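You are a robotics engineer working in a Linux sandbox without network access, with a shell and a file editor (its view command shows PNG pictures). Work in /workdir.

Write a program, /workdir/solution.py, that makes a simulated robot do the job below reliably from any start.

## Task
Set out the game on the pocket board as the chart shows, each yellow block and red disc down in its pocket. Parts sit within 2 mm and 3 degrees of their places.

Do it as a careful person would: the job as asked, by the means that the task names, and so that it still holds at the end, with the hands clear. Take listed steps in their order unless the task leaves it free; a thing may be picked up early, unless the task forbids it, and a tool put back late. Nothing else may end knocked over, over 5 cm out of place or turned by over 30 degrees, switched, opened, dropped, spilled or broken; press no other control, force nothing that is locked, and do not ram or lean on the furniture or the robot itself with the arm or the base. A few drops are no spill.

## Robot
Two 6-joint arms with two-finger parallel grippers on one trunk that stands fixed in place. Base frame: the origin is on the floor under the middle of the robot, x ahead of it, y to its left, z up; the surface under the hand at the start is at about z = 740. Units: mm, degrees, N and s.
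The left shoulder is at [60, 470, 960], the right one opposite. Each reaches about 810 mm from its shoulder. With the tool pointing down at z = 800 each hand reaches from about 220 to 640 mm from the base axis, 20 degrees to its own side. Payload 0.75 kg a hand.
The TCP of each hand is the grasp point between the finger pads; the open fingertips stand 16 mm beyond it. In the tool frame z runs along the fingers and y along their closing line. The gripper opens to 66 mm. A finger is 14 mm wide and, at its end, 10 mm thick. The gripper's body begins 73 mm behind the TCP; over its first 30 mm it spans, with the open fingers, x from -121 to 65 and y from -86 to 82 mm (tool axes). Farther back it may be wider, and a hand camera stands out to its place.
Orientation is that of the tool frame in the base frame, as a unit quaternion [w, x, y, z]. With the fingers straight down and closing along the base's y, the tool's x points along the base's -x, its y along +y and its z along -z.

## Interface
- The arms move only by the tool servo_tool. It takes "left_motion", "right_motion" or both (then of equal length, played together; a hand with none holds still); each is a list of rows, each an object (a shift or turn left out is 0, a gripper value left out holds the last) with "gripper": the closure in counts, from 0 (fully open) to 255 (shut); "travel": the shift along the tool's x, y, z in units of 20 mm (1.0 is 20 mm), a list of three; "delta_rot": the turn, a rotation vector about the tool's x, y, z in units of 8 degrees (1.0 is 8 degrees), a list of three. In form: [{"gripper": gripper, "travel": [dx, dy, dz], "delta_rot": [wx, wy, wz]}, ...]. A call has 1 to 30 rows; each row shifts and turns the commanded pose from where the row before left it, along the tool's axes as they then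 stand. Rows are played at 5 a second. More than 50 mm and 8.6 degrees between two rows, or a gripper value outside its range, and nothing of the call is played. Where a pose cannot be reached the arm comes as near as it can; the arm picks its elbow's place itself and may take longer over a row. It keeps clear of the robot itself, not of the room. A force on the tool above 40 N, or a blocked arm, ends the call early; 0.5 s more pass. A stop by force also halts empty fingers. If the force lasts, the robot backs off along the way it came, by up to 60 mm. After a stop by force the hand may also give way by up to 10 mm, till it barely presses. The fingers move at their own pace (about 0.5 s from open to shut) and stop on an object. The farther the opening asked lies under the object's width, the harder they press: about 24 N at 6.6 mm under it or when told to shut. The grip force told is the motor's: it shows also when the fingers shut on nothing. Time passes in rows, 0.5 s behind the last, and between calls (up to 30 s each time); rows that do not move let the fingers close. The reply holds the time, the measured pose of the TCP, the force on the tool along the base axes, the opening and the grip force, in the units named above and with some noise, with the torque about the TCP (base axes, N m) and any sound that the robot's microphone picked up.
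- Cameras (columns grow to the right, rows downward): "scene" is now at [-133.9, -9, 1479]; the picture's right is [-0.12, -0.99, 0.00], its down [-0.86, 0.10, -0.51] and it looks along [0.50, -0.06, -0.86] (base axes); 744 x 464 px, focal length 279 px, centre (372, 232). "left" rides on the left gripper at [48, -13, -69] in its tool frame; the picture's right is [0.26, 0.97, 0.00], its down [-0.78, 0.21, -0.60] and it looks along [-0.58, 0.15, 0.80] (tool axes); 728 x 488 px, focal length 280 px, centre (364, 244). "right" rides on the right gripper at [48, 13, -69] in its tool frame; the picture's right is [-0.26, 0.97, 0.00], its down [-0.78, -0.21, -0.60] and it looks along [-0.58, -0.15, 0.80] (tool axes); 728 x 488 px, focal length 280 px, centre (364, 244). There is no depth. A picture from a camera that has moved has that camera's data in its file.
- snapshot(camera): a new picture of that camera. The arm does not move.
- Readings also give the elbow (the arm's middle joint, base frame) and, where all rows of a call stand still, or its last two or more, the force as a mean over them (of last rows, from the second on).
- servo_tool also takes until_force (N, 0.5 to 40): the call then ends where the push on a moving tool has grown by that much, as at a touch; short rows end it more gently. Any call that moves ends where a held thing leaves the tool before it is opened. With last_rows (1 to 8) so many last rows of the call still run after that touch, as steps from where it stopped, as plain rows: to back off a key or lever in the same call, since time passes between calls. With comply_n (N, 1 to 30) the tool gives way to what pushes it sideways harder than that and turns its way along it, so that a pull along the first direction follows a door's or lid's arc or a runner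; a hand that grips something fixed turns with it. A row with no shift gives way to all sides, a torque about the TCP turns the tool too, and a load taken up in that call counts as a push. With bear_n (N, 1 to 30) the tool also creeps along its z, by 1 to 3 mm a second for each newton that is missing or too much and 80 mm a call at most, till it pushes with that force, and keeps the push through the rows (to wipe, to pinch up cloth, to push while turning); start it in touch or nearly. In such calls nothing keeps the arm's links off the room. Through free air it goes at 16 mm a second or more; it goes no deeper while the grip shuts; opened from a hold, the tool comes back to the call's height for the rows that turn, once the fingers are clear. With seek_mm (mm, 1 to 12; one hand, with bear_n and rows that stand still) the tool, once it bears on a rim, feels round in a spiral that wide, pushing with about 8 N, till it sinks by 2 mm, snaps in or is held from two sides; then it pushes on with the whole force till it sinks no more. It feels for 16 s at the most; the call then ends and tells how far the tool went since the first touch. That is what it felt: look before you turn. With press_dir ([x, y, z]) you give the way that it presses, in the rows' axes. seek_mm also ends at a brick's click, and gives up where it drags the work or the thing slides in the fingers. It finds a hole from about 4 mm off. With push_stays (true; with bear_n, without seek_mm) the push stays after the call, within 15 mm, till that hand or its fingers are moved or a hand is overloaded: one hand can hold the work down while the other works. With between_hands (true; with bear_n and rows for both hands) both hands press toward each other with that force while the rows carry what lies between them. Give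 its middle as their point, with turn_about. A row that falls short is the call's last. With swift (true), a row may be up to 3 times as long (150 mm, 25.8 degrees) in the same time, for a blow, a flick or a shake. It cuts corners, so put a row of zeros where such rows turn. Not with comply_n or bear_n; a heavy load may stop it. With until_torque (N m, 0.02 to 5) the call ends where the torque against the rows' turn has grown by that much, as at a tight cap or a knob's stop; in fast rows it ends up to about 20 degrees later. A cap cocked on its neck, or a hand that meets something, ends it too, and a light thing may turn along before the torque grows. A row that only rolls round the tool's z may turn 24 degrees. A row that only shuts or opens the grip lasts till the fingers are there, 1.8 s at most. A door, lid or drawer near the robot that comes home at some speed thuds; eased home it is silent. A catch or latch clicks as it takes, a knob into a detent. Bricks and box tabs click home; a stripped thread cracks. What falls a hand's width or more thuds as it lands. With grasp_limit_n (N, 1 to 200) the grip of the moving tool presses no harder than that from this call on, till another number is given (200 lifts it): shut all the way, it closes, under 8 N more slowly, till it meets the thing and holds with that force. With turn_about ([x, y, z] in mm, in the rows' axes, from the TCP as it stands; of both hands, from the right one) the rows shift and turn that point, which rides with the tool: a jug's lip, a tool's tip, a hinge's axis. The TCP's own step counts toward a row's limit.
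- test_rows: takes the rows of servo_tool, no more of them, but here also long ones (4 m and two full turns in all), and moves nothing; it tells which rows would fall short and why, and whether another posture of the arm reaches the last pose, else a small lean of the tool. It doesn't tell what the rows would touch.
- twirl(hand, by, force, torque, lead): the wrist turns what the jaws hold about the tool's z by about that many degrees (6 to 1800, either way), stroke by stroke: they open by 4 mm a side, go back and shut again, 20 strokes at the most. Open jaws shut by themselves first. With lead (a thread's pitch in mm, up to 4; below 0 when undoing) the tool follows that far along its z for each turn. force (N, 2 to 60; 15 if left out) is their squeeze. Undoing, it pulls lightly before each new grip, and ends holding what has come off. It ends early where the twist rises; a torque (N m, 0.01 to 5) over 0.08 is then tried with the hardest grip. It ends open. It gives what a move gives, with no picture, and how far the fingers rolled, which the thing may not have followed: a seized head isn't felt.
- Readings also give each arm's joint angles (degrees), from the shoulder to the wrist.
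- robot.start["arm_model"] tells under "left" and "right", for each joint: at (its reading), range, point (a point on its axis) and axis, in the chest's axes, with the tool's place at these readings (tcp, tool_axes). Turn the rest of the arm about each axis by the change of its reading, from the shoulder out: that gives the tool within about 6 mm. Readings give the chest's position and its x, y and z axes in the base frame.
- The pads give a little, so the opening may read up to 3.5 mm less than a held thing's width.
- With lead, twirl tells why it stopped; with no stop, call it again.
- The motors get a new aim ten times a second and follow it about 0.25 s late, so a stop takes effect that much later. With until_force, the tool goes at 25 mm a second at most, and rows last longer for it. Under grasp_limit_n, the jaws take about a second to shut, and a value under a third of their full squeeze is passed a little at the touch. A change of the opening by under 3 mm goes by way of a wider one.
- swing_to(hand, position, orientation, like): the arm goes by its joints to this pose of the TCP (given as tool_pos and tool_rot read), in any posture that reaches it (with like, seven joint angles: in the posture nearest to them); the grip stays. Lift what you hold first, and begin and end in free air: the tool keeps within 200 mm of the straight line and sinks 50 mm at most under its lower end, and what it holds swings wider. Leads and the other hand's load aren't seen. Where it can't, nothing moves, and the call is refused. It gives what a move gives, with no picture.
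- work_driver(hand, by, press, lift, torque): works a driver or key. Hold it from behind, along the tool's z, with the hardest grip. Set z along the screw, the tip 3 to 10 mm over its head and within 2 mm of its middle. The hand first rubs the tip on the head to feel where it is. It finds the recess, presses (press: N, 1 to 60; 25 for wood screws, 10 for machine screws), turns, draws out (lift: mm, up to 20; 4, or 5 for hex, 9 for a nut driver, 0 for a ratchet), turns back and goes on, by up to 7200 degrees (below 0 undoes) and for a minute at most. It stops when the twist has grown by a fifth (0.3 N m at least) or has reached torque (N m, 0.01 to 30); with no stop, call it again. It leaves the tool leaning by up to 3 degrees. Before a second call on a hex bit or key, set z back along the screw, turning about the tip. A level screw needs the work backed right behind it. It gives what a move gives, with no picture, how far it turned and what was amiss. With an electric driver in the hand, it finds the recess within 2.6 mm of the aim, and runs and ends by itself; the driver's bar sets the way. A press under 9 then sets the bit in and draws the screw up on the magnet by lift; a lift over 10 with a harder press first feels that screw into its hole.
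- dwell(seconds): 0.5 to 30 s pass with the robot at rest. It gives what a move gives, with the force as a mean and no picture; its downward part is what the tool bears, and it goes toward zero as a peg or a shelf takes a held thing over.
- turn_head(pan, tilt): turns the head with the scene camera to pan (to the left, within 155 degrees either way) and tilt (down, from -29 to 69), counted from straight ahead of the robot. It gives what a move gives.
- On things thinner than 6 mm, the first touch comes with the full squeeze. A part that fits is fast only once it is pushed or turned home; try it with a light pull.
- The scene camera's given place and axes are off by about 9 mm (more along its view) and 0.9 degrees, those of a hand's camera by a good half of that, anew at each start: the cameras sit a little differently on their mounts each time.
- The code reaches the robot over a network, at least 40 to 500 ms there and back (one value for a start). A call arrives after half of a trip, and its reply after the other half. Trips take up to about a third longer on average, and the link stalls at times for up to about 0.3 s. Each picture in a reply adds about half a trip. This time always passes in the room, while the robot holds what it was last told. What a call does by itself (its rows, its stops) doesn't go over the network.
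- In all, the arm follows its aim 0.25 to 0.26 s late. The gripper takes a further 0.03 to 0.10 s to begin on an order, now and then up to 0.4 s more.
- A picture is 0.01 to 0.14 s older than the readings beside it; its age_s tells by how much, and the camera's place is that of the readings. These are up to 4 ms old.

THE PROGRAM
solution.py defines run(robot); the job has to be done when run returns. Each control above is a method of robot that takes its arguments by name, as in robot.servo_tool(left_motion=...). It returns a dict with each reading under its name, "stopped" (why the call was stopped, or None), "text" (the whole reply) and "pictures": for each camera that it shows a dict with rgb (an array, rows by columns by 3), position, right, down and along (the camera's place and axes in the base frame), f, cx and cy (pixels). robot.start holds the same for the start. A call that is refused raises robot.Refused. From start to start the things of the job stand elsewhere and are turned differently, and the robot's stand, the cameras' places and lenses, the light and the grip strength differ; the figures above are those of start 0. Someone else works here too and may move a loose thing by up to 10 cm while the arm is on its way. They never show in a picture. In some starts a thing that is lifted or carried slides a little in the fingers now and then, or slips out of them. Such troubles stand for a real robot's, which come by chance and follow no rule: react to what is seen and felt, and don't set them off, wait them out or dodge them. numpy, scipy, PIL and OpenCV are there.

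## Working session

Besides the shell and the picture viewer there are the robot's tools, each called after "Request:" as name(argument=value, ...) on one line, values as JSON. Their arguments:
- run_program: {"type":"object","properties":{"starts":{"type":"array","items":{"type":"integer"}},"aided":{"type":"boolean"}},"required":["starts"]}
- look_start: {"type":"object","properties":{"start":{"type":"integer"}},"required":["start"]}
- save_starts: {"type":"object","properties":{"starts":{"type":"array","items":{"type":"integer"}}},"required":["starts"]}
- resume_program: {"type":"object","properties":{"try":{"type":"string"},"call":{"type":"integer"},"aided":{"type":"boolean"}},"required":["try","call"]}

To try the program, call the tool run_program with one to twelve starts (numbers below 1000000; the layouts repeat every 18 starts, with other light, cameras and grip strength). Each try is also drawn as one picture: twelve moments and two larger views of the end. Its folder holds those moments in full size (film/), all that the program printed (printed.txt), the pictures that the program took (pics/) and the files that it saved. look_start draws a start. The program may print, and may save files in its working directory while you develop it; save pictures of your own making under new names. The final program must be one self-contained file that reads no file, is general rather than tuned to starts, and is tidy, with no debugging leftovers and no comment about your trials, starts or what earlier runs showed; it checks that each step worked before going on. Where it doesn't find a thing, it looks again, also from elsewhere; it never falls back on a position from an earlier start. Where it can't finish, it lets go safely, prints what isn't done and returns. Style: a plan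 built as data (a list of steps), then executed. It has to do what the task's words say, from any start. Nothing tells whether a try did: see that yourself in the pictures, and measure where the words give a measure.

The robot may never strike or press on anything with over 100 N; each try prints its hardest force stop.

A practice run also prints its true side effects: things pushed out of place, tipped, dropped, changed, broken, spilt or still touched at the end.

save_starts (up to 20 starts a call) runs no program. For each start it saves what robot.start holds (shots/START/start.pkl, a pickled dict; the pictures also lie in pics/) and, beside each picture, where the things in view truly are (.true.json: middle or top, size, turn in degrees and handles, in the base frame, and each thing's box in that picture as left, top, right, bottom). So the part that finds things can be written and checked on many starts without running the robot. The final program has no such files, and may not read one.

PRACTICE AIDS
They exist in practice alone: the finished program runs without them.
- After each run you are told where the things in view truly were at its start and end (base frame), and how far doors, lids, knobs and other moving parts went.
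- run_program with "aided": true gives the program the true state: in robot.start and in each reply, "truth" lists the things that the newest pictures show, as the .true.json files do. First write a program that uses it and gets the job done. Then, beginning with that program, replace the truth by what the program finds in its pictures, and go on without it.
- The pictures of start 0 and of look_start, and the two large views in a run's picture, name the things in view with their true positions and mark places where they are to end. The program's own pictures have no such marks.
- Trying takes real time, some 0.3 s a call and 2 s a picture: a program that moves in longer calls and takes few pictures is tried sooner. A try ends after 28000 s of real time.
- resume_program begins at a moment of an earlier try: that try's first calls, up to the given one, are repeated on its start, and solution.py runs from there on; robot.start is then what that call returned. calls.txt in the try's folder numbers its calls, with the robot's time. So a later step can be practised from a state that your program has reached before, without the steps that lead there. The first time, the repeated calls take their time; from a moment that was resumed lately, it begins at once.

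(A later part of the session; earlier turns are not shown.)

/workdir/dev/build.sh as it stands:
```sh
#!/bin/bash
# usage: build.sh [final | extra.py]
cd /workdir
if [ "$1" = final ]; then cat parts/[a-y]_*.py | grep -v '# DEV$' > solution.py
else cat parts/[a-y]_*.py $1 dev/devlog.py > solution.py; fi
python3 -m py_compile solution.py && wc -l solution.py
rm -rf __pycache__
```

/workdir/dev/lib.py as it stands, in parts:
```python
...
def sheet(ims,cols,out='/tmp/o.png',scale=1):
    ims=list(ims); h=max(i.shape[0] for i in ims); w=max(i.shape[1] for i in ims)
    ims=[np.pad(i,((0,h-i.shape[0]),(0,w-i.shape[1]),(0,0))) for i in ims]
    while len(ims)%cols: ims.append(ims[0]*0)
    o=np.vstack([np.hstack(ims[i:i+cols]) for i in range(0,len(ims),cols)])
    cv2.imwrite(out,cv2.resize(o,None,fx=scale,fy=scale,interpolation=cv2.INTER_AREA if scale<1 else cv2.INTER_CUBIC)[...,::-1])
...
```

View /workdir/runs/038_start6014/film.png

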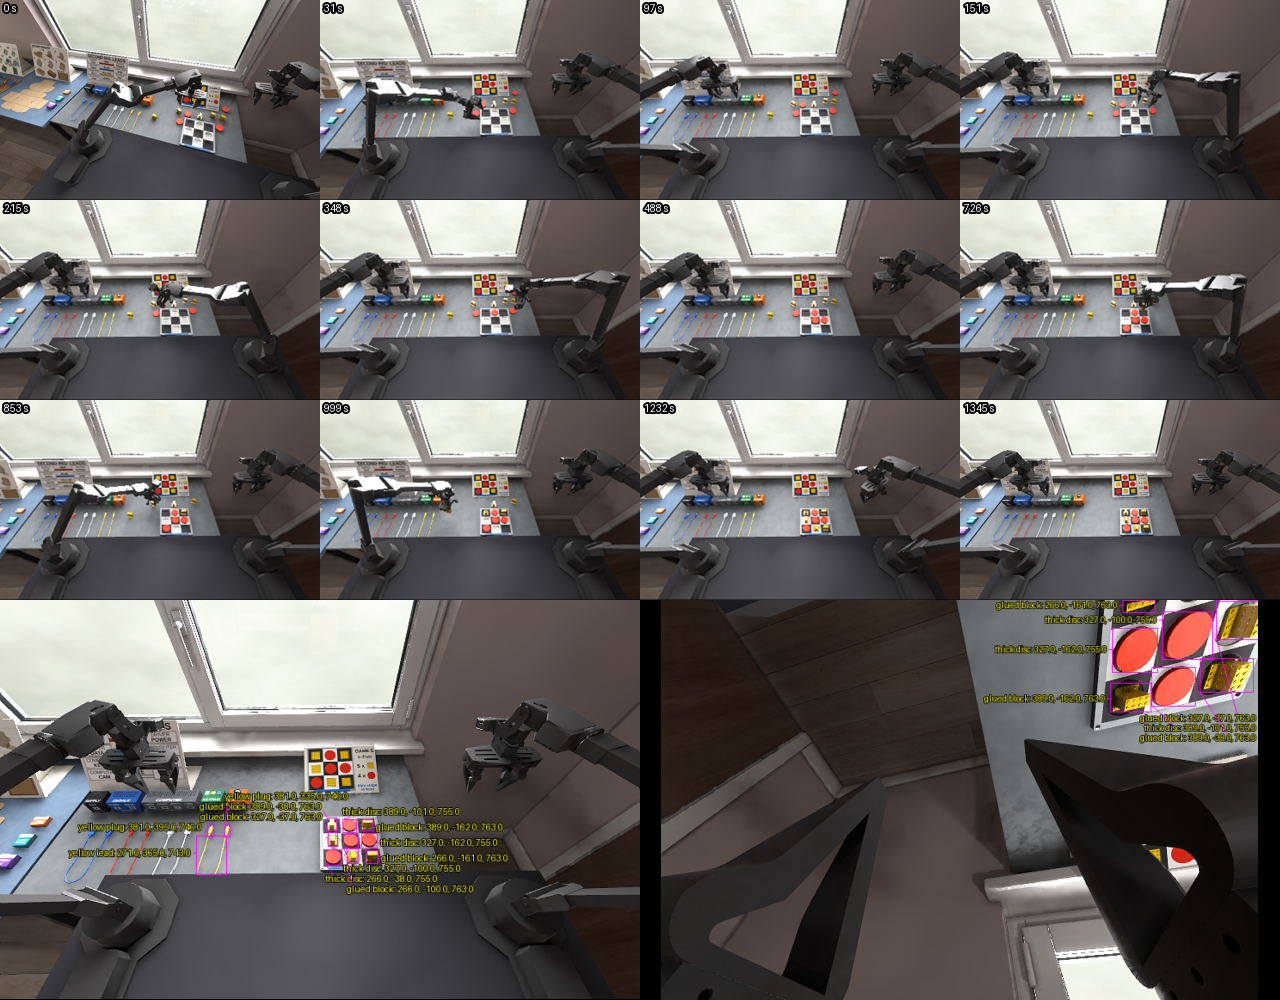

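Request:
run_program(starts=[6024,6025,6026,6027,6028,6029,7002,7003,7004,7005,7006,7007])

```text
start 6024: the program ran to its end; ended at 1252 s after 497 calls; force stops 0; side effects: none; picture: runs/039_start6024/film.png
truly, at the start (base frame, mm): glued block middle [500.0, -274.0, 759.0], turned -18.0 degrees; thick disc middle [515.0, -207.0, 746.0], turned -70.0 degrees; glued block middle [586.0, -250.0, 759.0], turned -64.0 degrees; glued block middle [525.0, 226.0, 759.0], turned -9.0 degrees; thick disc middle [425.0, -231.0, 746.0], turned -9.0 degrees; thick disc middle [499.0, 87.0, 746.0], turned 29.0 degrees; thick disc middle [398.0, 212.0, 746.0], turned 12.0 degrees; glued block middle [323.0, 113.0, 759.0], turned -91.0 degrees; glued block middle [395.0, 101.0, 759.0], turned 130.0 degrees; yellow plug middle [481.0, 385.0, 746.0], turned -90.0 degrees; yellow lead middle [371.0, 416.0, 743.0]; game chart middle [714.0, -31.0, 786.0], turned -97.0 degrees
truly, at the end (base frame, mm): glued block middle [365.0, -112.0, 763.0], turned 0.0 degrees; thick disc middle [489.0, -50.0, 755.0], turned -55.0 degrees; glued block middle [489.0, -112.0, 763.0], turned 0.0 degrees; glued block middle [489.0, 12.0, 763.0], turned 179.0 degrees; thick disc middle [427.0, -112.0, 755.0], turned 6.0 degrees; thick disc middle [426.0, -50.0, 755.0], turned 42.0 degrees; thick disc middle [365.0, 12.0, 755.0], turned -3.0 degrees; glued block middle [365.0, -50.0, 763.0], turned 180.0 degrees; glued block middle [428.0, 12.0, 763.0], turned 0.0 degrees; yellow lead middle [371.0, 416.0, 743.0]; yellow plug middle [481.0, 385.0, 746.0], turned -90.0 degrees; yellow plug middle [481.0, 445.0, 746.0], turned -90.0 degrees
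Looking again: a red disc does not go into its pocket.
Looking again: a yellow block is not where it was.
The game is set out.

start 6025: the program ran to its end; ended at 1473 s after 516 calls; force stops 0; side effects: none; picture: runs/039_start6025/film.png
truly, at the start (base frame, mm): glued block middle [612.0, 129.0, 759.0], turned -76.0 degrees; thick disc middle [618.0, -192.0, 746.0], turned 7.0 degrees; glued block middle [369.0, -239.0, 759.0], turned -165.0 degrees; glued block middle [427.0, -172.0, 759.0], turned 151.0 degrees; thick disc middle [354.0, -166.0, 746.0], turned -123.0 degrees; thick disc middle [590.0, -15.0, 746.0], turned -168.0 degrees; thick disc middle [440.0, 194.0, 746.0], turned 76.0 degrees; glued block middle [491.0, -148.0, 759.0], turned 172.0 degrees; glued block middle [536.0, 256.0, 759.0], turned -13.0 degrees; yellow plug middle [481.0, 435.0, 746.0], turned -90.0 degrees; yellow lead middle [371.0, 465.0, 743.0]; yellow plug middle [481.0, 495.0, 746.0], turned -90.0 degrees
truly, at the end (base frame, mm): glued block middle [489.0, 62.0, 763.0], turned -90.0 degrees; thick disc middle [427.0, 0.0, 755.0], turned 38.0 degrees; glued block middle [365.0, -62.0, 763.0], turned 180.0 degrees; glued block middle [365.0, 0.0, 763.0], turned 90.0 degrees; thick disc middle [428.0, -62.0, 755.0], turned -123.0 degrees; thick disc middle [489.0, 0.0, 755.0], turned -138.0 degrees; thick disc middle [366.0, 62.0, 755.0], turned 62.0 degrees; glued block middle [489.0, -62.0, 763.0], turned 180.0 degrees; glued block middle [426.0, 63.0, 763.0], turned 0.0 degrees; yellow lead middle [371.0, 465.0, 743.0]; yellow plug middle [481.0, 435.0, 746.0], turned -90.0 degrees; yellow plug middle [481.0, 495.0, 746.0],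 turned -90.0 degrees
The game is set out.

start 6026: the program ran to its end; ended at 1313 s after 457 calls; force stops 0; side effects: none; picture: runs/039_start6026/film.png
truly, at the start (base frame, mm): glued block middle [591.0, -143.0, 759.0], turned -85.0 degrees; thick disc middle [499.0, -332.0, 746.0], turned 154.0 degrees; glued block middle [416.0, -404.0, 759.0], turned -113.0 degrees; glued block middle [598.0, -321.0, 759.0], turned -161.0 degrees; thick disc middle [346.0, -311.0, 746.0], turned -115.0 degrees; thick disc middle [357.0, 6.0, 746.0], turned 3.0 degrees; thick disc middle [568.0, 2.0, 746.0], turned 3.0 degrees; glued block middle [502.0, 26.0, 759.0], turned -10.0 degrees; glued block middle [316.0, 117.0, 759.0], turned 22.0 degrees; yellow plug middle [481.0, 285.0, 746.0], turned -90.0 degrees; yellow lead middle [371.0, 315.0, 743.0]; yellow plug middle [481.0, 345.0, 746.0], turned -90.0 degrees
truly, at the end (base frame, mm): glued block middle [489.0, -88.0, 763.0], turned 0.0 degrees; thick disc middle [488.0, -150.0, 755.0], turned 170.0 degrees; glued block middle [364.0, -213.0, 763.0], turned -90.0 degrees; glued block middle [488.0, -213.0, 763.0], turned 180.0 degrees; thick disc middle [426.0, -212.0, 755.0], turned -100.0 degrees; thick disc middle [427.0, -150.0, 755.0], turned 18.0 degrees; thick disc middle [366.0, -88.0, 755.0], turned -26.0 degrees; glued block middle [427.0, -87.0, 763.0], turned -90.0 degrees; glued block middle [364.0, -150.0, 763.0], turned 0.0 degrees; yellow lead middle [371.0, 315.0, 743.0]; yellow plug middle [481.0, 345.0, 746.0], turned -90.0 degrees; yellow plug middle [481.0, 285.0, 746.0], turned -90.0 degrees
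Looking again: a yellow block is not where it was.
The game is set out.

start 6027: the program ran to its end; ended at 1194 s after 493 calls; force stops 0; side effects: none; picture: runs/039_start6027/film.png
truly, at the start (base frame, mm): glued block middle [469.0, -188.0, 759.0], turned -72.0 degrees; thick disc middle [326.0, -166.0, 746.0], turned -143.0 degrees; glued block middle [492.0, -93.0, 759.0], turned 71.0 degrees; glued block middle [529.0, 38.0, 759.0], turned -152.0 degrees; thick disc middle [367.0, -81.0, 746.0], turned -95.0 degrees; thick disc middle [455.0, 247.0, 746.0], turned 142.0 degrees; thick disc middle [575.0, 240.0, 746.0], turned 90.0 degrees; glued block middle [534.0, -174.0, 759.0], turned -45.0 degrees; glued block middle [306.0, 308.0, 759.0], turned -41.0 degrees; yellow plug middle [431.0, 485.0, 746.0], turned -90.0 degrees; yellow lead middle [321.0, 515.0, 743.0]; yellow plug middle [431.0, 545.0, 746.0], turned -90.0 degrees; game chart middle [697.0, 21.0, 786.0], turned -90.0 degrees
truly, at the end (base frame, mm): glued block middle [314.0, -12.0, 763.0], turned -90.0 degrees; thick disc middle [377.0, 50.0, 755.0], turned -113.0 degrees; glued block middle [438.0, -12.0, 763.0], turned 90.0 degrees; glued block middle [439.0, 111.0, 763.0], turned -180.0 degrees; thick disc middle [377.0, -12.0, 755.0], turned -95.0 degrees; thick disc middle [315.0, 112.0, 755.0], turned 112.0 degrees; thick disc middle [439.0, 50.0, 755.0], turned 60.0 degrees; glued block middle [316.0, 50.0, 763.0], turned 0.0 degrees; glued block middle [377.0, 111.0, 763.0], turned 0.0 degrees; yellow lead middle [321.0, 515.0, 743.0]; yellow plug middle [431.0, 485.0, 746.0], turned -90.0 degrees; yellow plug middle [431.0, 545.0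, 746.0], turned -90.0 degrees
The game is set out.

start 6028: the program ran to its end; ended at 1230 s after 498 calls; force stops 0; side effects: none; picture: runs/039_start6028/film.png
truly, at the start (base frame, mm): glued block middle [454.0, -338.0, 759.0], turned -34.0 degrees; thick disc middle [520.0, -257.0, 746.0], turned -18.0 degrees; glued block middle [585.0, -38.0, 759.0], turned 138.0 degrees; glued block middle [521.0, -330.0, 759.0], turned -52.0 degrees; thick disc middle [373.0, -284.0, 746.0], turned -37.0 degrees; thick disc middle [551.0, 197.0, 746.0], turned -124.0 degrees; thick disc middle [324.0, 131.0, 746.0], turned 6.0 degrees; glued block middle [571.0, 55.0, 759.0], turned 74.0 degrees; glued block middle [413.0, 133.0, 759.0], turned 51.0 degrees; yellow lead middle [371.0, 365.0, 743.0]; yellow plug middle [481.0, 335.0, 746.0], turned -90.0 degrees; yellow plug middle [481.0, 395.0, 746.0], turned -90.0 degrees
truly, at the end (base frame, mm): glued block middle [364.0, -163.0, 763.0], turned 0.0 degrees; thick disc middle [489.0, -100.0, 755.0], turned -3.0 degrees; glued block middle [488.0, -38.0, 763.0], turned -180.0 degrees; glued block middle [489.0, -162.0, 763.0], turned 0.0 degrees; thick disc middle [426.0, -162.0, 755.0], turned -21.0 degrees; thick disc middle [365.0, -38.0, 755.0], turned -154.0 degrees; thick disc middle [427.0, -100.0, 755.0], turned 81.0 degrees; glued block middle [365.0, -100.0, 763.0], turned 0.0 degrees; glued block middle [427.0, -38.0, 763.0], turned 0.0 degrees; yellow lead middle [371.0, 365.0, 743.0]; yellow plug middle [481.0, 395.0, 746.0], turned -90.0 degrees; yellow plug middle [481.0, 335.0, 746.0], turned -90.0 degrees
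The game is set out.

start 6029: the program ran to its end; ended at 1549 s after 589 calls; force stops 0; side effects: none; picture: runs/039_start6029/film.png
truly, at the start (base frame, mm): glued block middle [632.0, -229.0, 759.0], turned -14.0 degrees; thick disc middle [516.0, -222.0, 746.0], turned -146.0 degrees; glued block middle [406.0, -210.0, 759.0], turned -165.0 degrees; glued block middle [452.0, 92.0, 759.0], turned -136.0 degrees; thick disc middle [276.0, -211.0, 746.0], turned -171.0 degrees; thick disc middle [332.0, 127.0, 746.0], turned 101.0 degrees; thick disc middle [360.0, 225.0, 746.0], turned -177.0 degrees; glued block middle [545.0, 120.0, 759.0], turned 67.0 degrees; glued block middle [484.0, 255.0, 759.0], turned -171.0 degrees; yellow plug middle [431.0, 385.0, 746.0], turned -90.0 degrees; yellow lead middle [321.0, 415.0, 743.0]; game chart middle [691.0, -38.0, 786.0], turned -90.0 degrees; yellow plug middle [431.0, 445.0, 746.0], turned -90.0 degrees
truly, at the end (base frame, mm): glued block middle [438.0, -112.0, 763.0], turned 0.0 degrees; thick disc middle [438.0, -50.0, 755.0], turned -131.0 degrees; glued block middle [314.0, -113.0, 763.0], turned -180.0 degrees; glued block middle [376.0, 13.0, 763.0], turned -180.0 degrees; thick disc middle [377.0, -111.0, 755.0], turned -168.0 degrees; thick disc middle [315.0, 12.0, 755.0], turned 86.0 degrees; thick disc middle [377.0, -49.0, 755.0], turned 168.0 degrees; glued block middle [438.0, 12.0, 763.0], turned 0.0 degrees; glued block middle [315.0, -50.0, 763.0], turned 90.0 degrees; yellow lead middle [321.0, 415.0, 743.0]; yellow plug middle [431.0, 385.0, 746.0], turned -90.0 degrees; yellow plug middle [431.0, 445.0, 746.0], turned -90.0 degrees
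Looking again: the left arm was stopped: stopped in row 11 (left hand): the held thing left the tool; the commanded pose is now the measured one.
Looking again: a yellow block is not where it was.
The game is set out.

start 7002: the program ran to its end; ended at 1005 s after 422 calls; force stops 0; side effects: none; picture: runs/039_start7002/film.png
truly, at the start (base frame, mm): glued block middle [458.0, -331.0, 759.0], turned -166.0 degrees; thick disc middle [388.0, -244.0, 746.0], turned 50.0 degrees; glued block middle [381.0, 162.0, 759.0], turned 64.0 degrees; glued block middle [487.0, -113.0, 759.0], turned 36.0 degrees; thick disc middle [230.0, -310.0, 746.0], turned 17.0 degrees; thick disc middle [477.0, 95.0, 746.0], turned -68.0 degrees; thick disc middle [301.0, 117.0, 746.0], turned 173.0 degrees; glued block middle [309.0, -227.0, 759.0], turned 87.0 degrees; glued block middle [396.0, 43.0, 759.0], turned -17.0 degrees; yellow plug middle [381.0, 335.0, 746.0], turned -90.0 degrees; yellow lead middle [271.0, 365.0, 743.0]; yellow plug middle [381.0, 395.0, 746.0], turned -90.0 degrees; game chart middle [646.0, -114.0, 786.0], turned -88.0 degrees
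truly, at the end (base frame, mm): glued block middle [389.0, -162.0, 763.0], turned 180.0 degrees; thick disc middle [389.0, -99.0, 755.0], turned 66.0 degrees; glued block middle [327.0, -38.0, 763.0], turned 0.0 degrees; glued block middle [265.0, -100.0, 763.0], turned 90.0 degrees; thick disc middle [327.0, -162.0, 755.0], turned 33.0 degrees; thick disc middle [327.0, -99.0, 755.0], turned -83.0 degrees; thick disc middle [265.0, -37.0, 755.0], turned 158.0 degrees; glued block middle [265.0, -161.0, 763.0], turned 180.0 degrees; glued block middle [390.0, -38.0, 763.0], turned -90.0 degrees; yellow lead middle [271.0, 365.0, 743.0]; yellow plug middle [381.0, 395.0, 746.0], turned -90.0 degrees; yellow plug middle [381.0, 335.0, 746.0], turned -90.0 degrees
The game is set out.

start 7003: the program ran to its end; ended at 1090 s after 465 calls; force stops 0; side effects: none; picture: runs/039_start7003/film.png
truly, at the start (base frame, mm): glued block middle [483.0, -42.0, 759.0], turned -29.0 degrees; thick disc middle [307.0, -272.0, 746.0], turned 86.0 degrees; glued block middle [480.0, -167.0, 759.0], turned -15.0 degrees; glued block middle [523.0, -331.0, 759.0], turned -176.0 degrees; thick disc middle [409.0, -279.0, 746.0], turned 102.0 degrees; thick disc middle [394.0, 205.0, 746.0], turned 156.0 degrees; thick disc middle [279.0, 174.0, 746.0], turned 45.0 degrees; glued block middle [456.0, 43.0, 759.0], turned -66.0 degrees; glued block middle [392.0, 87.0, 759.0], turned -100.0 degrees; yellow plug middle [381.0, 335.0, 746.0], turned -90.0 degrees; game chart middle [645.0, -141.0, 786.0], turned -92.0 degrees; yellow lead middle [271.0, 365.0, 743.0]; yellow plug middle [381.0, 395.0, 746.0], turned -90.0 degrees
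truly, at the end (base frame, mm): glued block middle [265.0, -100.0, 763.0], turned 90.0 degrees; thick disc middle [327.0, -162.0, 755.0], turned 101.0 degrees; glued block middle [389.0, -162.0, 763.0], turned 0.0 degrees; glued block middle [264.0, -161.0, 763.0], turned 90.0 degrees; thick disc middle [389.0, -100.0, 755.0], turned 117.0 degrees; thick disc middle [327.0, -101.0, 755.0], turned 112.0 degrees; thick disc middle [265.0, -37.0, 755.0], turned 30.0 degrees; glued block middle [389.0, -37.0, 763.0], turned -90.0 degrees; glued block middle [326.0, -37.0, 763.0], turned 180.0 degrees; yellow lead middle [271.0, 365.0, 743.0]; yellow plug middle [381.0, 395.0, 746.0], turned -90.0 degrees; yellow plug middle [381.0, 335.0, 746.0], turned -90.0 degrees
The game is set out.

start 7004: the program ran to its end; ended at 1159 s after 459 calls; force stops 0; side effects: none; picture: runs/039_start7004/film.png
truly, at the start (base frame, mm): glued block middle [490.0, -256.0, 759.0], turned -117.0 degrees; thick disc middle [408.0, -234.0, 746.0], turned -124.0 degrees; glued block middle [497.0, -189.0, 759.0], turned -109.0 degrees; glued block middle [372.0, 212.0, 759.0], turned -101.0 degrees; thick disc middle [585.0, -284.0, 746.0], turned -14.0 degrees; thick disc middle [389.0, 32.0, 746.0], turned 119.0 degrees; thick disc middle [467.0, -16.0, 746.0], turned -1.0 degrees; glued block middle [470.0, 52.0, 759.0], turned -126.0 degrees; glued block middle [464.0, -101.0, 759.0], turned 170.0 degrees; yellow plug middle [381.0, 335.0, 746.0], turned -90.0 degrees
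truly, at the end (base frame, mm): glued block middle [265.0, -162.0, 763.0], turned 89.0 degrees; thick disc middle [327.0, -162.0, 755.0], turned -109.0 degrees; glued block middle [389.0, -162.0, 763.0], turned 179.0 degrees; glued block middle [327.0, -38.0, 763.0], turned 180.0 degrees; thick disc middle [327.0, -100.0, 755.0], turned 30.0 degrees; thick disc middle [265.0, -38.0, 755.0], turned 73.0 degrees; thick disc middle [389.0, -101.0, 755.0], turned -2.0 degrees; glued block middle [388.0, -38.0, 763.0], turned -180.0 degrees; glued block middle [265.0, -100.0, 763.0], turned 0.0 degrees; yellow lead middle [271.0, 365.0, 743.0]; yellow plug middle [381.0, 395.0, 746.0], turned -90.0 degrees; yellow plug middle [381.0, 335.0, 746.0], turned -90.0 degrees
The game is set out.

start 7005: the program ran to its end; ended at 994 s after 444 calls; force stops 0; side effects: none; picture: runs/039_start7005/film.png
truly, at the start (base frame, mm): glued block middle [355.0, -398.0, 759.0], turned -33.0 degrees; thick disc middle [446.0, -328.0, 746.0], turned -126.0 degrees; glued block middle [366.0, -301.0, 759.0], turned 81.0 degrees; glued block middle [542.0, -371.0, 759.0], turned -175.0 degrees; thick disc middle [270.0, -320.0, 746.0], turned -170.0 degrees; thick disc middle [539.0, 71.0, 746.0], turned -126.0 degrees; thick disc middle [296.0, 140.0, 746.0], turned 79.0 degrees; glued block middle [287.0, 53.0, 759.0], turned -171.0 degrees; glued block middle [402.0, 7.0, 759.0], turned 50.0 degrees; yellow plug middle [381.0, 285.0, 746.0], turned -90.0 degrees; yellow lead middle [271.0, 315.0, 743.0]; game chart middle [638.0, -152.0, 786.0], turned -92.0 degrees; yellow plug middle [381.0, 345.0, 746.0], turned -90.0 degrees
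truly, at the end (base frame, mm): glued block middle [265.0, -212.0, 763.0], turned -90.0 degrees; thick disc middle [389.0, -150.0, 755.0], turned -96.0 degrees; glued block middle [265.0, -151.0, 763.0], turned 90.0 degrees; glued block middle [389.0, -212.0, 763.0], turned 180.0 degrees; thick disc middle [326.0, -212.0, 755.0], turned -155.0 degrees; thick disc middle [264.0, -89.0, 755.0], turned 129.0 degrees; thick disc middle [327.0, -150.0, 755.0], turned 124.0 degrees; glued block middle [327.0, -88.0, 763.0], turned 180.0 degrees; glued block middle [389.0, -88.0, 763.0], turned 91.0 degrees; yellow plug middle [381.0, 345.0, 746.0], turned -90.0 degrees; yellow lead middle [271.0, 315.0, 743.0]; yellow plug middle [381.0, 285.0, 746.0], turned -90.0 degrees
The game is set out.

start 7006: the program ran to its end; ended at 1121 s after 483 calls; force stops 0; side effects: none; picture: runs/039_start7006/film.png
truly, at the start (base frame, mm): glued block middle [582.0, -83.0, 759.0], turned 83.0 degrees; thick disc middle [602.0, -339.0, 746.0], turned -125.0 degrees; glued block middle [474.0, -334.0, 759.0], turned 35.0 degrees; glued block middle [473.0, 201.0, 759.0], turned 78.0 degrees; thick disc middle [424.0, -229.0, 746.0], turned -174.0 degrees; thick disc middle [523.0, -247.0, 746.0], turned 16.0 degrees; thick disc middle [346.0, 121.0, 746.0], turned 153.0 degrees; glued block middle [686.0, 76.0, 759.0], turned 37.0 degrees; glued block middle [578.0, 25.0, 759.0], turned 36.0 degrees; yellow plug middle [481.0, 335.0, 746.0], turned -90.0 degrees; yellow lead middle [371.0, 366.0, 743.0]
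truly, at the end (base frame, mm): glued block middle [490.0, -161.0, 763.0], turned 90.0 degrees; thick disc middle [488.0, -100.0, 755.0], turned -95.0 degrees; glued block middle [365.0, -162.0, 763.0], turned 90.0 degrees; glued block middle [427.0, -38.0, 763.0], turned 0.0 degrees; thick disc middle [427.0, -162.0, 755.0], turned -175.0 degrees; thick disc middle [428.0, -100.0, 755.0], turned 16.0 degrees; thick disc middle [365.0, -37.0, 755.0], turned 138.0 degrees; glued block middle [488.0, -38.0, 763.0], turned 0.0 degrees; glued block middle [365.0, -100.0, 763.0], turned 0.0 degrees; yellow lead middle [371.0, 366.0, 743.0]; yellow plug middle [481.0, 395.0, 746.0], turned -90.0 degrees; yellow plug middle [481.0, 335.0, 746.0], turned -90.0 degrees
Looking again: a yellow block is not where it was.
The game is set out.

start 7007: the program ran to its end; ended at 1017 s after 437 calls; force stops 0; side effects: none; picture: runs/039_start7007/film.png
truly, at the start (base frame, mm): glued block middle [283.0, -198.0, 759.0], turned 34.0 degrees; thick disc middle [510.0, -249.0, 746.0], turned 17.0 degrees; glued block middle [525.0, -5.0, 759.0], turned 108.0 degrees; glued block middle [433.0, 135.0, 759.0], turned 30.0 degrees; thick disc middle [268.0, -269.0, 746.0], turned -173.0 degrees; thick disc middle [583.0, 180.0, 746.0], turned -80.0 degrees; thick disc middle [331.0, 124.0, 746.0], turned 31.0 degrees; glued block middle [517.0, 76.0, 759.0], turned -102.0 degrees; glued block middle [326.0, 238.0, 759.0], turned -150.0 degrees; yellow plug middle [431.0, 385.0, 746.0], turned -90.0 degrees; yellow lead middle [321.0, 415.0, 743.0]; game chart middle [703.0, -55.0, 786.0], turned -90.0 degrees
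truly, at the end (base frame, mm): glued block middle [315.0, -112.0, 763.0], turned 89.0 degrees; thick disc middle [439.0, -50.0, 755.0], turned 32.0 degrees; glued block middle [438.0, -112.0, 763.0], turned -180.0 degrees; glued block middle [378.0, 11.0, 763.0], turned 0.0 degrees; thick disc middle [377.0, -112.0, 755.0], turned -162.0 degrees; thick disc middle [378.0, -50.0, 755.0], turned -110.0 degrees; thick disc middle [315.0, 12.0, 755.0], turned 17.0 degrees; glued block middle [439.0, 12.0, 763.0], turned -180.0 degrees; glued block middle [315.0, -50.0, 763.0], turned 180.0 degrees; yellow lead middle [321.0, 415.0, 743.0]; yellow plug middle [431.0, 385.0, 746.0], turned -90.0 degrees; yellow plug middle [431.0, 445.0, 746.0], turned -90.0 degrees
The game is set out.
```

```bash
cd /workdir; cmp solution.py dev/old/final_037.py && dev/build.sh
```

```text
1721 solution.py
```

Request:
run_program(starts=[6014,6024], aided=true)

```text
start 6014: the program ran to its end; ended at 1080 s after 444 calls; force stops 0; side effects: none; picture: runs/040_start6014/film.png
truly, at the start (base frame, mm): glued block middle [490.0, -256.0, 759.0], turned -117.0 degrees; thick disc middle [408.0, -234.0, 746.0], turned -124.0 degrees; glued block middle [497.0, -189.0, 759.0], turned -109.0 degrees; glued block middle [372.0, 212.0, 759.0], turned -101.0 degrees; thick disc middle [585.0, -284.0, 746.0], turned -14.0 degrees; thick disc middle [389.0, 32.0, 746.0], turned 119.0 degrees; thick disc middle [467.0, -16.0, 746.0], turned -1.0 degrees; glued block middle [470.0, 52.0, 759.0], turned -126.0 degrees; glued block middle [464.0, -101.0, 759.0], turned 170.0 degrees; game chart middle [653.0, -83.0, 786.0], turned -88.0 degrees; yellow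 plug middle [381.0, 335.0, 746.0], turned -90.0 degrees; yellow lead middle [271.0, 365.0, 743.0]
truly, at the end (base frame, mm): glued block middle [265.0, -162.0, 763.0], turned 90.0 degrees; thick disc middle [326.0, -162.0, 755.0], turned -108.0 degrees; glued block middle [389.0, -162.0, 763.0], turned -180.0 degrees; glued block middle [328.0, -38.0, 763.0], turned 180.0 degrees; thick disc middle [326.0, -100.0, 755.0], turned 46.0 degrees; thick disc middle [265.0, -37.0, 755.0], turned 46.0 degrees; thick disc middle [389.0, -100.0, 755.0], turned -1.0 degrees; glued block middle [389.0, -38.0, 763.0], turned 180.0 degrees; glued block middle [265.0, -100.0, 763.0], turned -179.0 degrees; yellow lead middle [271.0, 365.0, 743.0]; yellow plug middle [381.0, 395.0, 746.0], turned -90.0 degrees; yellow plug middle [381.0, 335.0, 746.0], turned -90.0 degrees
The game is set out.

start 6024: the program ran to its end; ended at 1146 s after 458 calls; force stops 0; side effects: none; picture: runs/040_start6024/film.png
truly, at the start (base frame, mm): glued block middle [500.0, -274.0, 759.0], turned -18.0 degrees; thick disc middle [515.0, -207.0, 746.0], turned -70.0 degrees; glued block middle [586.0, -250.0, 759.0], turned -64.0 degrees; glued block middle [525.0, 226.0, 759.0], turned -9.0 degrees; thick disc middle [425.0, -231.0, 746.0], turned -9.0 degrees; thick disc middle [499.0, 87.0, 746.0], turned 29.0 degrees; thick disc middle [398.0, 212.0, 746.0], turned 12.0 degrees; glued block middle [323.0, 113.0, 759.0], turned -91.0 degrees; glued block middle [395.0, 101.0, 759.0], turned 130.0 degrees; yellow plug middle [481.0, 385.0, 746.0], turned -90.0 degrees; yellow lead middle [371.0, 416.0, 743.0]; game chart middle [714.0, -31.0, 786.0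], turned -97.0 degrees
truly, at the end (base frame, mm): glued block middle [365.0, -112.0, 763.0], turned 0.0 degrees; thick disc middle [489.0, -50.0, 755.0], turned -52.0 degrees; glued block middle [489.0, -112.0, 763.0], turned -90.0 degrees; glued block middle [490.0, 12.0, 763.0], turned -90.0 degrees; thick disc middle [427.0, -112.0, 755.0], turned 6.0 degrees; thick disc middle [427.0, -50.0, 755.0], turned 59.0 degrees; thick disc middle [365.0, 12.0, 755.0], turned -3.0 degrees; glued block middle [365.0, -50.0, 763.0], turned 180.0 degrees; glued block middle [428.0, 12.0, 763.0], turned 0.0 degrees; yellow lead middle [371.0, 416.0, 743.0]; yellow plug middle [481.0, 385.0, 746.0], turned -90.0 degrees; yellow plug middle [481.0, 445.0, 746.0], turned -90.0 degrees
Looking again: a yellow block is not where it was.
The game is set out.
```

```bash
cd /workdir; dev/build.sh final; cmp solution.py dev/old/final_037.py; cd dev; python3 sm.py 040
```

```text
1640 solution.py
== 040_start6014 gates [2, 1, 2, 3, 2, 2, 7, 2, 3] touches 1 merit min 1.57 confirm min 0.93 col min 0.80
== 040_start6024 gates [2, 1, 2, 3, 7, 5, 1, 1, 1] touches 3 merit min 1.56 confirm min -7.00 col min 0.75
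   in hand 0.87 0.96 1.00 [ 0.03 -0.81 -4.69 -1.93 -0.04  0.09]  @220 insert right [ 62. -62.]
   in hand 0.81 0.76 0.99 [-0.9  -0.23 -4.22  0.08  0.12 -0.19]  @277 insert left [62. 62.]
   confirm 220 0.00 -7.00 [ 0.  0. -0.  0.  0. -0.]  @313 pick left yellow[-31.7  150.14] [ 0. 62.]
   TROUBLE 316 a yellow block is not where it was  @313 pick left yellow[-31.7  150.14] [ 0. 62.]
   locate yellow [-31.87 150.26  19.06] none  @320 survey
   locate yellow [-31.87 150.26  19.06] none  @320 survey
```

```bash
cd /workdir; for r in 038_start6014 039_start6024; do ls runs/$r | tr '\n' ' '; python3 - <<E
L=[l.split() for l in open('runs/$r/calls.txt')]
L=[l for l in L if l[0].isdigit()]
sw=[i for i,l in enumerate(L) if l[3]=='swing_to']
print(sw)
i=sw[0]
print(' '.join((l[0]+':' if l[3]!='servo_tool' else '')+{'servo_tool':'%.1f'%(float(l[1])-float(p[1])),'snapshot':'PIC','swing_to':'SWING'}[l[3]] for p,l in zip(L[i-60:i+12],L[i-59:i+13])))
E
ls runs/$r/pics | grep png | tr '\n' ' ' | sed 's/\.png//g; s/_right/r/g; s/_left/l/g; s/_scene/S/g'; echo; done; cat dev/z1.py
```

```text
calls.txt film film.png pics printed.txt solution.py [2, 5, 234, 508, 550]

000l 000r 000S 012S 013S 016l 020l 023l 028l 034l 040l 046r 050r 053r 059r 061r 064r 066r 069r 071r 074r 076r 078r 081r 085r 087r 090r 092r 095r 098l 102l 104l 106l 109l 111l 116r 127r 139r 150r 152r 156r 165r 181r 183r 186r 197r 218r 220r 226l 235l 249l 263l 271l 277l 289S 292l 294l 297l 309l 319l 322l 326r 336r 383r 385r 389l 399l 418l 426l 434l 450l 453l 456l 468l 494l 496l 500r 514r 525r 527r 532r 535r 548r 558r 560r 567S 569r 571r 573r 575r 577r 579r 581r 583r 585r 587r 589r 591r 594r 596r 598r 600r 602r 604r 
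calls.txt film film.png pics printed.txt solution.py [2, 5, 189, 297, 451, 495]

000l 000r 000S 012S 013S 015l 019l 021l 028l 031l 036l 042r 046r 049r 054r 056r 060r 063r 065r 068r 070r 073r 075r 078r 082r 085l 089l 091l 095l 097l 099l 102l 104l 107l 109l 114r 126r 142r 145r 148r 159r 167r 177r 180r 185l 196l 205l 213l 221l 229l 240S 243l 245l 248l 258l 269l 272l 275l 286l 297l 299l 303r 313r 334r 336r 340l 346S 349l 351l 354l 356l 359l 362l 372l 384l 387l 390l 402l 415l 431l 434l 439r 448r 472r 474r 478l 489l 499l 502l 507S 509r 511r 513r 515r 517r 519r 521r 524r 526r 528r 531r 533r 536l 538l 540l 543l 545l 547l 
from lib import *
import lib,sys
run=sys.argv[1]; calls=list(map(int,sys.argv[2:]))
V=load(run)
ims=[]
for e in V:
    if e['call'] in calls:
        v=view_of(e); ims+= [draw(v)]
        if len(calls)<=2: ims+=[np.clip(np.stack([v.purity('red'),v.purity('yellow'),0*v.grey],-1)*800,0,255).astype('u1')]
sheet(ims,2)
```

```bash
cd /workdir/dev; cat > z4.py <<'E'
from lib import *
ims=[]
for r,ks in (('038_start6014',(226,235,249,263,271,277)),('039_start6024',(185,196,205,213,221,229))):
    for k in ks:
        im=cv2.imread(f'/workdir/runs/{r}/pics/{k}_left.png')[...,::-1]
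        im=(255*(im/255.)**.7).astype('u1')[70:400,180:600].copy(); cv2.putText(im,f'{r[-4:]} {k}',(5,18),0,.6,(0,255,0),2); ims.append(im)
sheet(ims,3)
E
python3 z4.py
```

```text
(no output)
```

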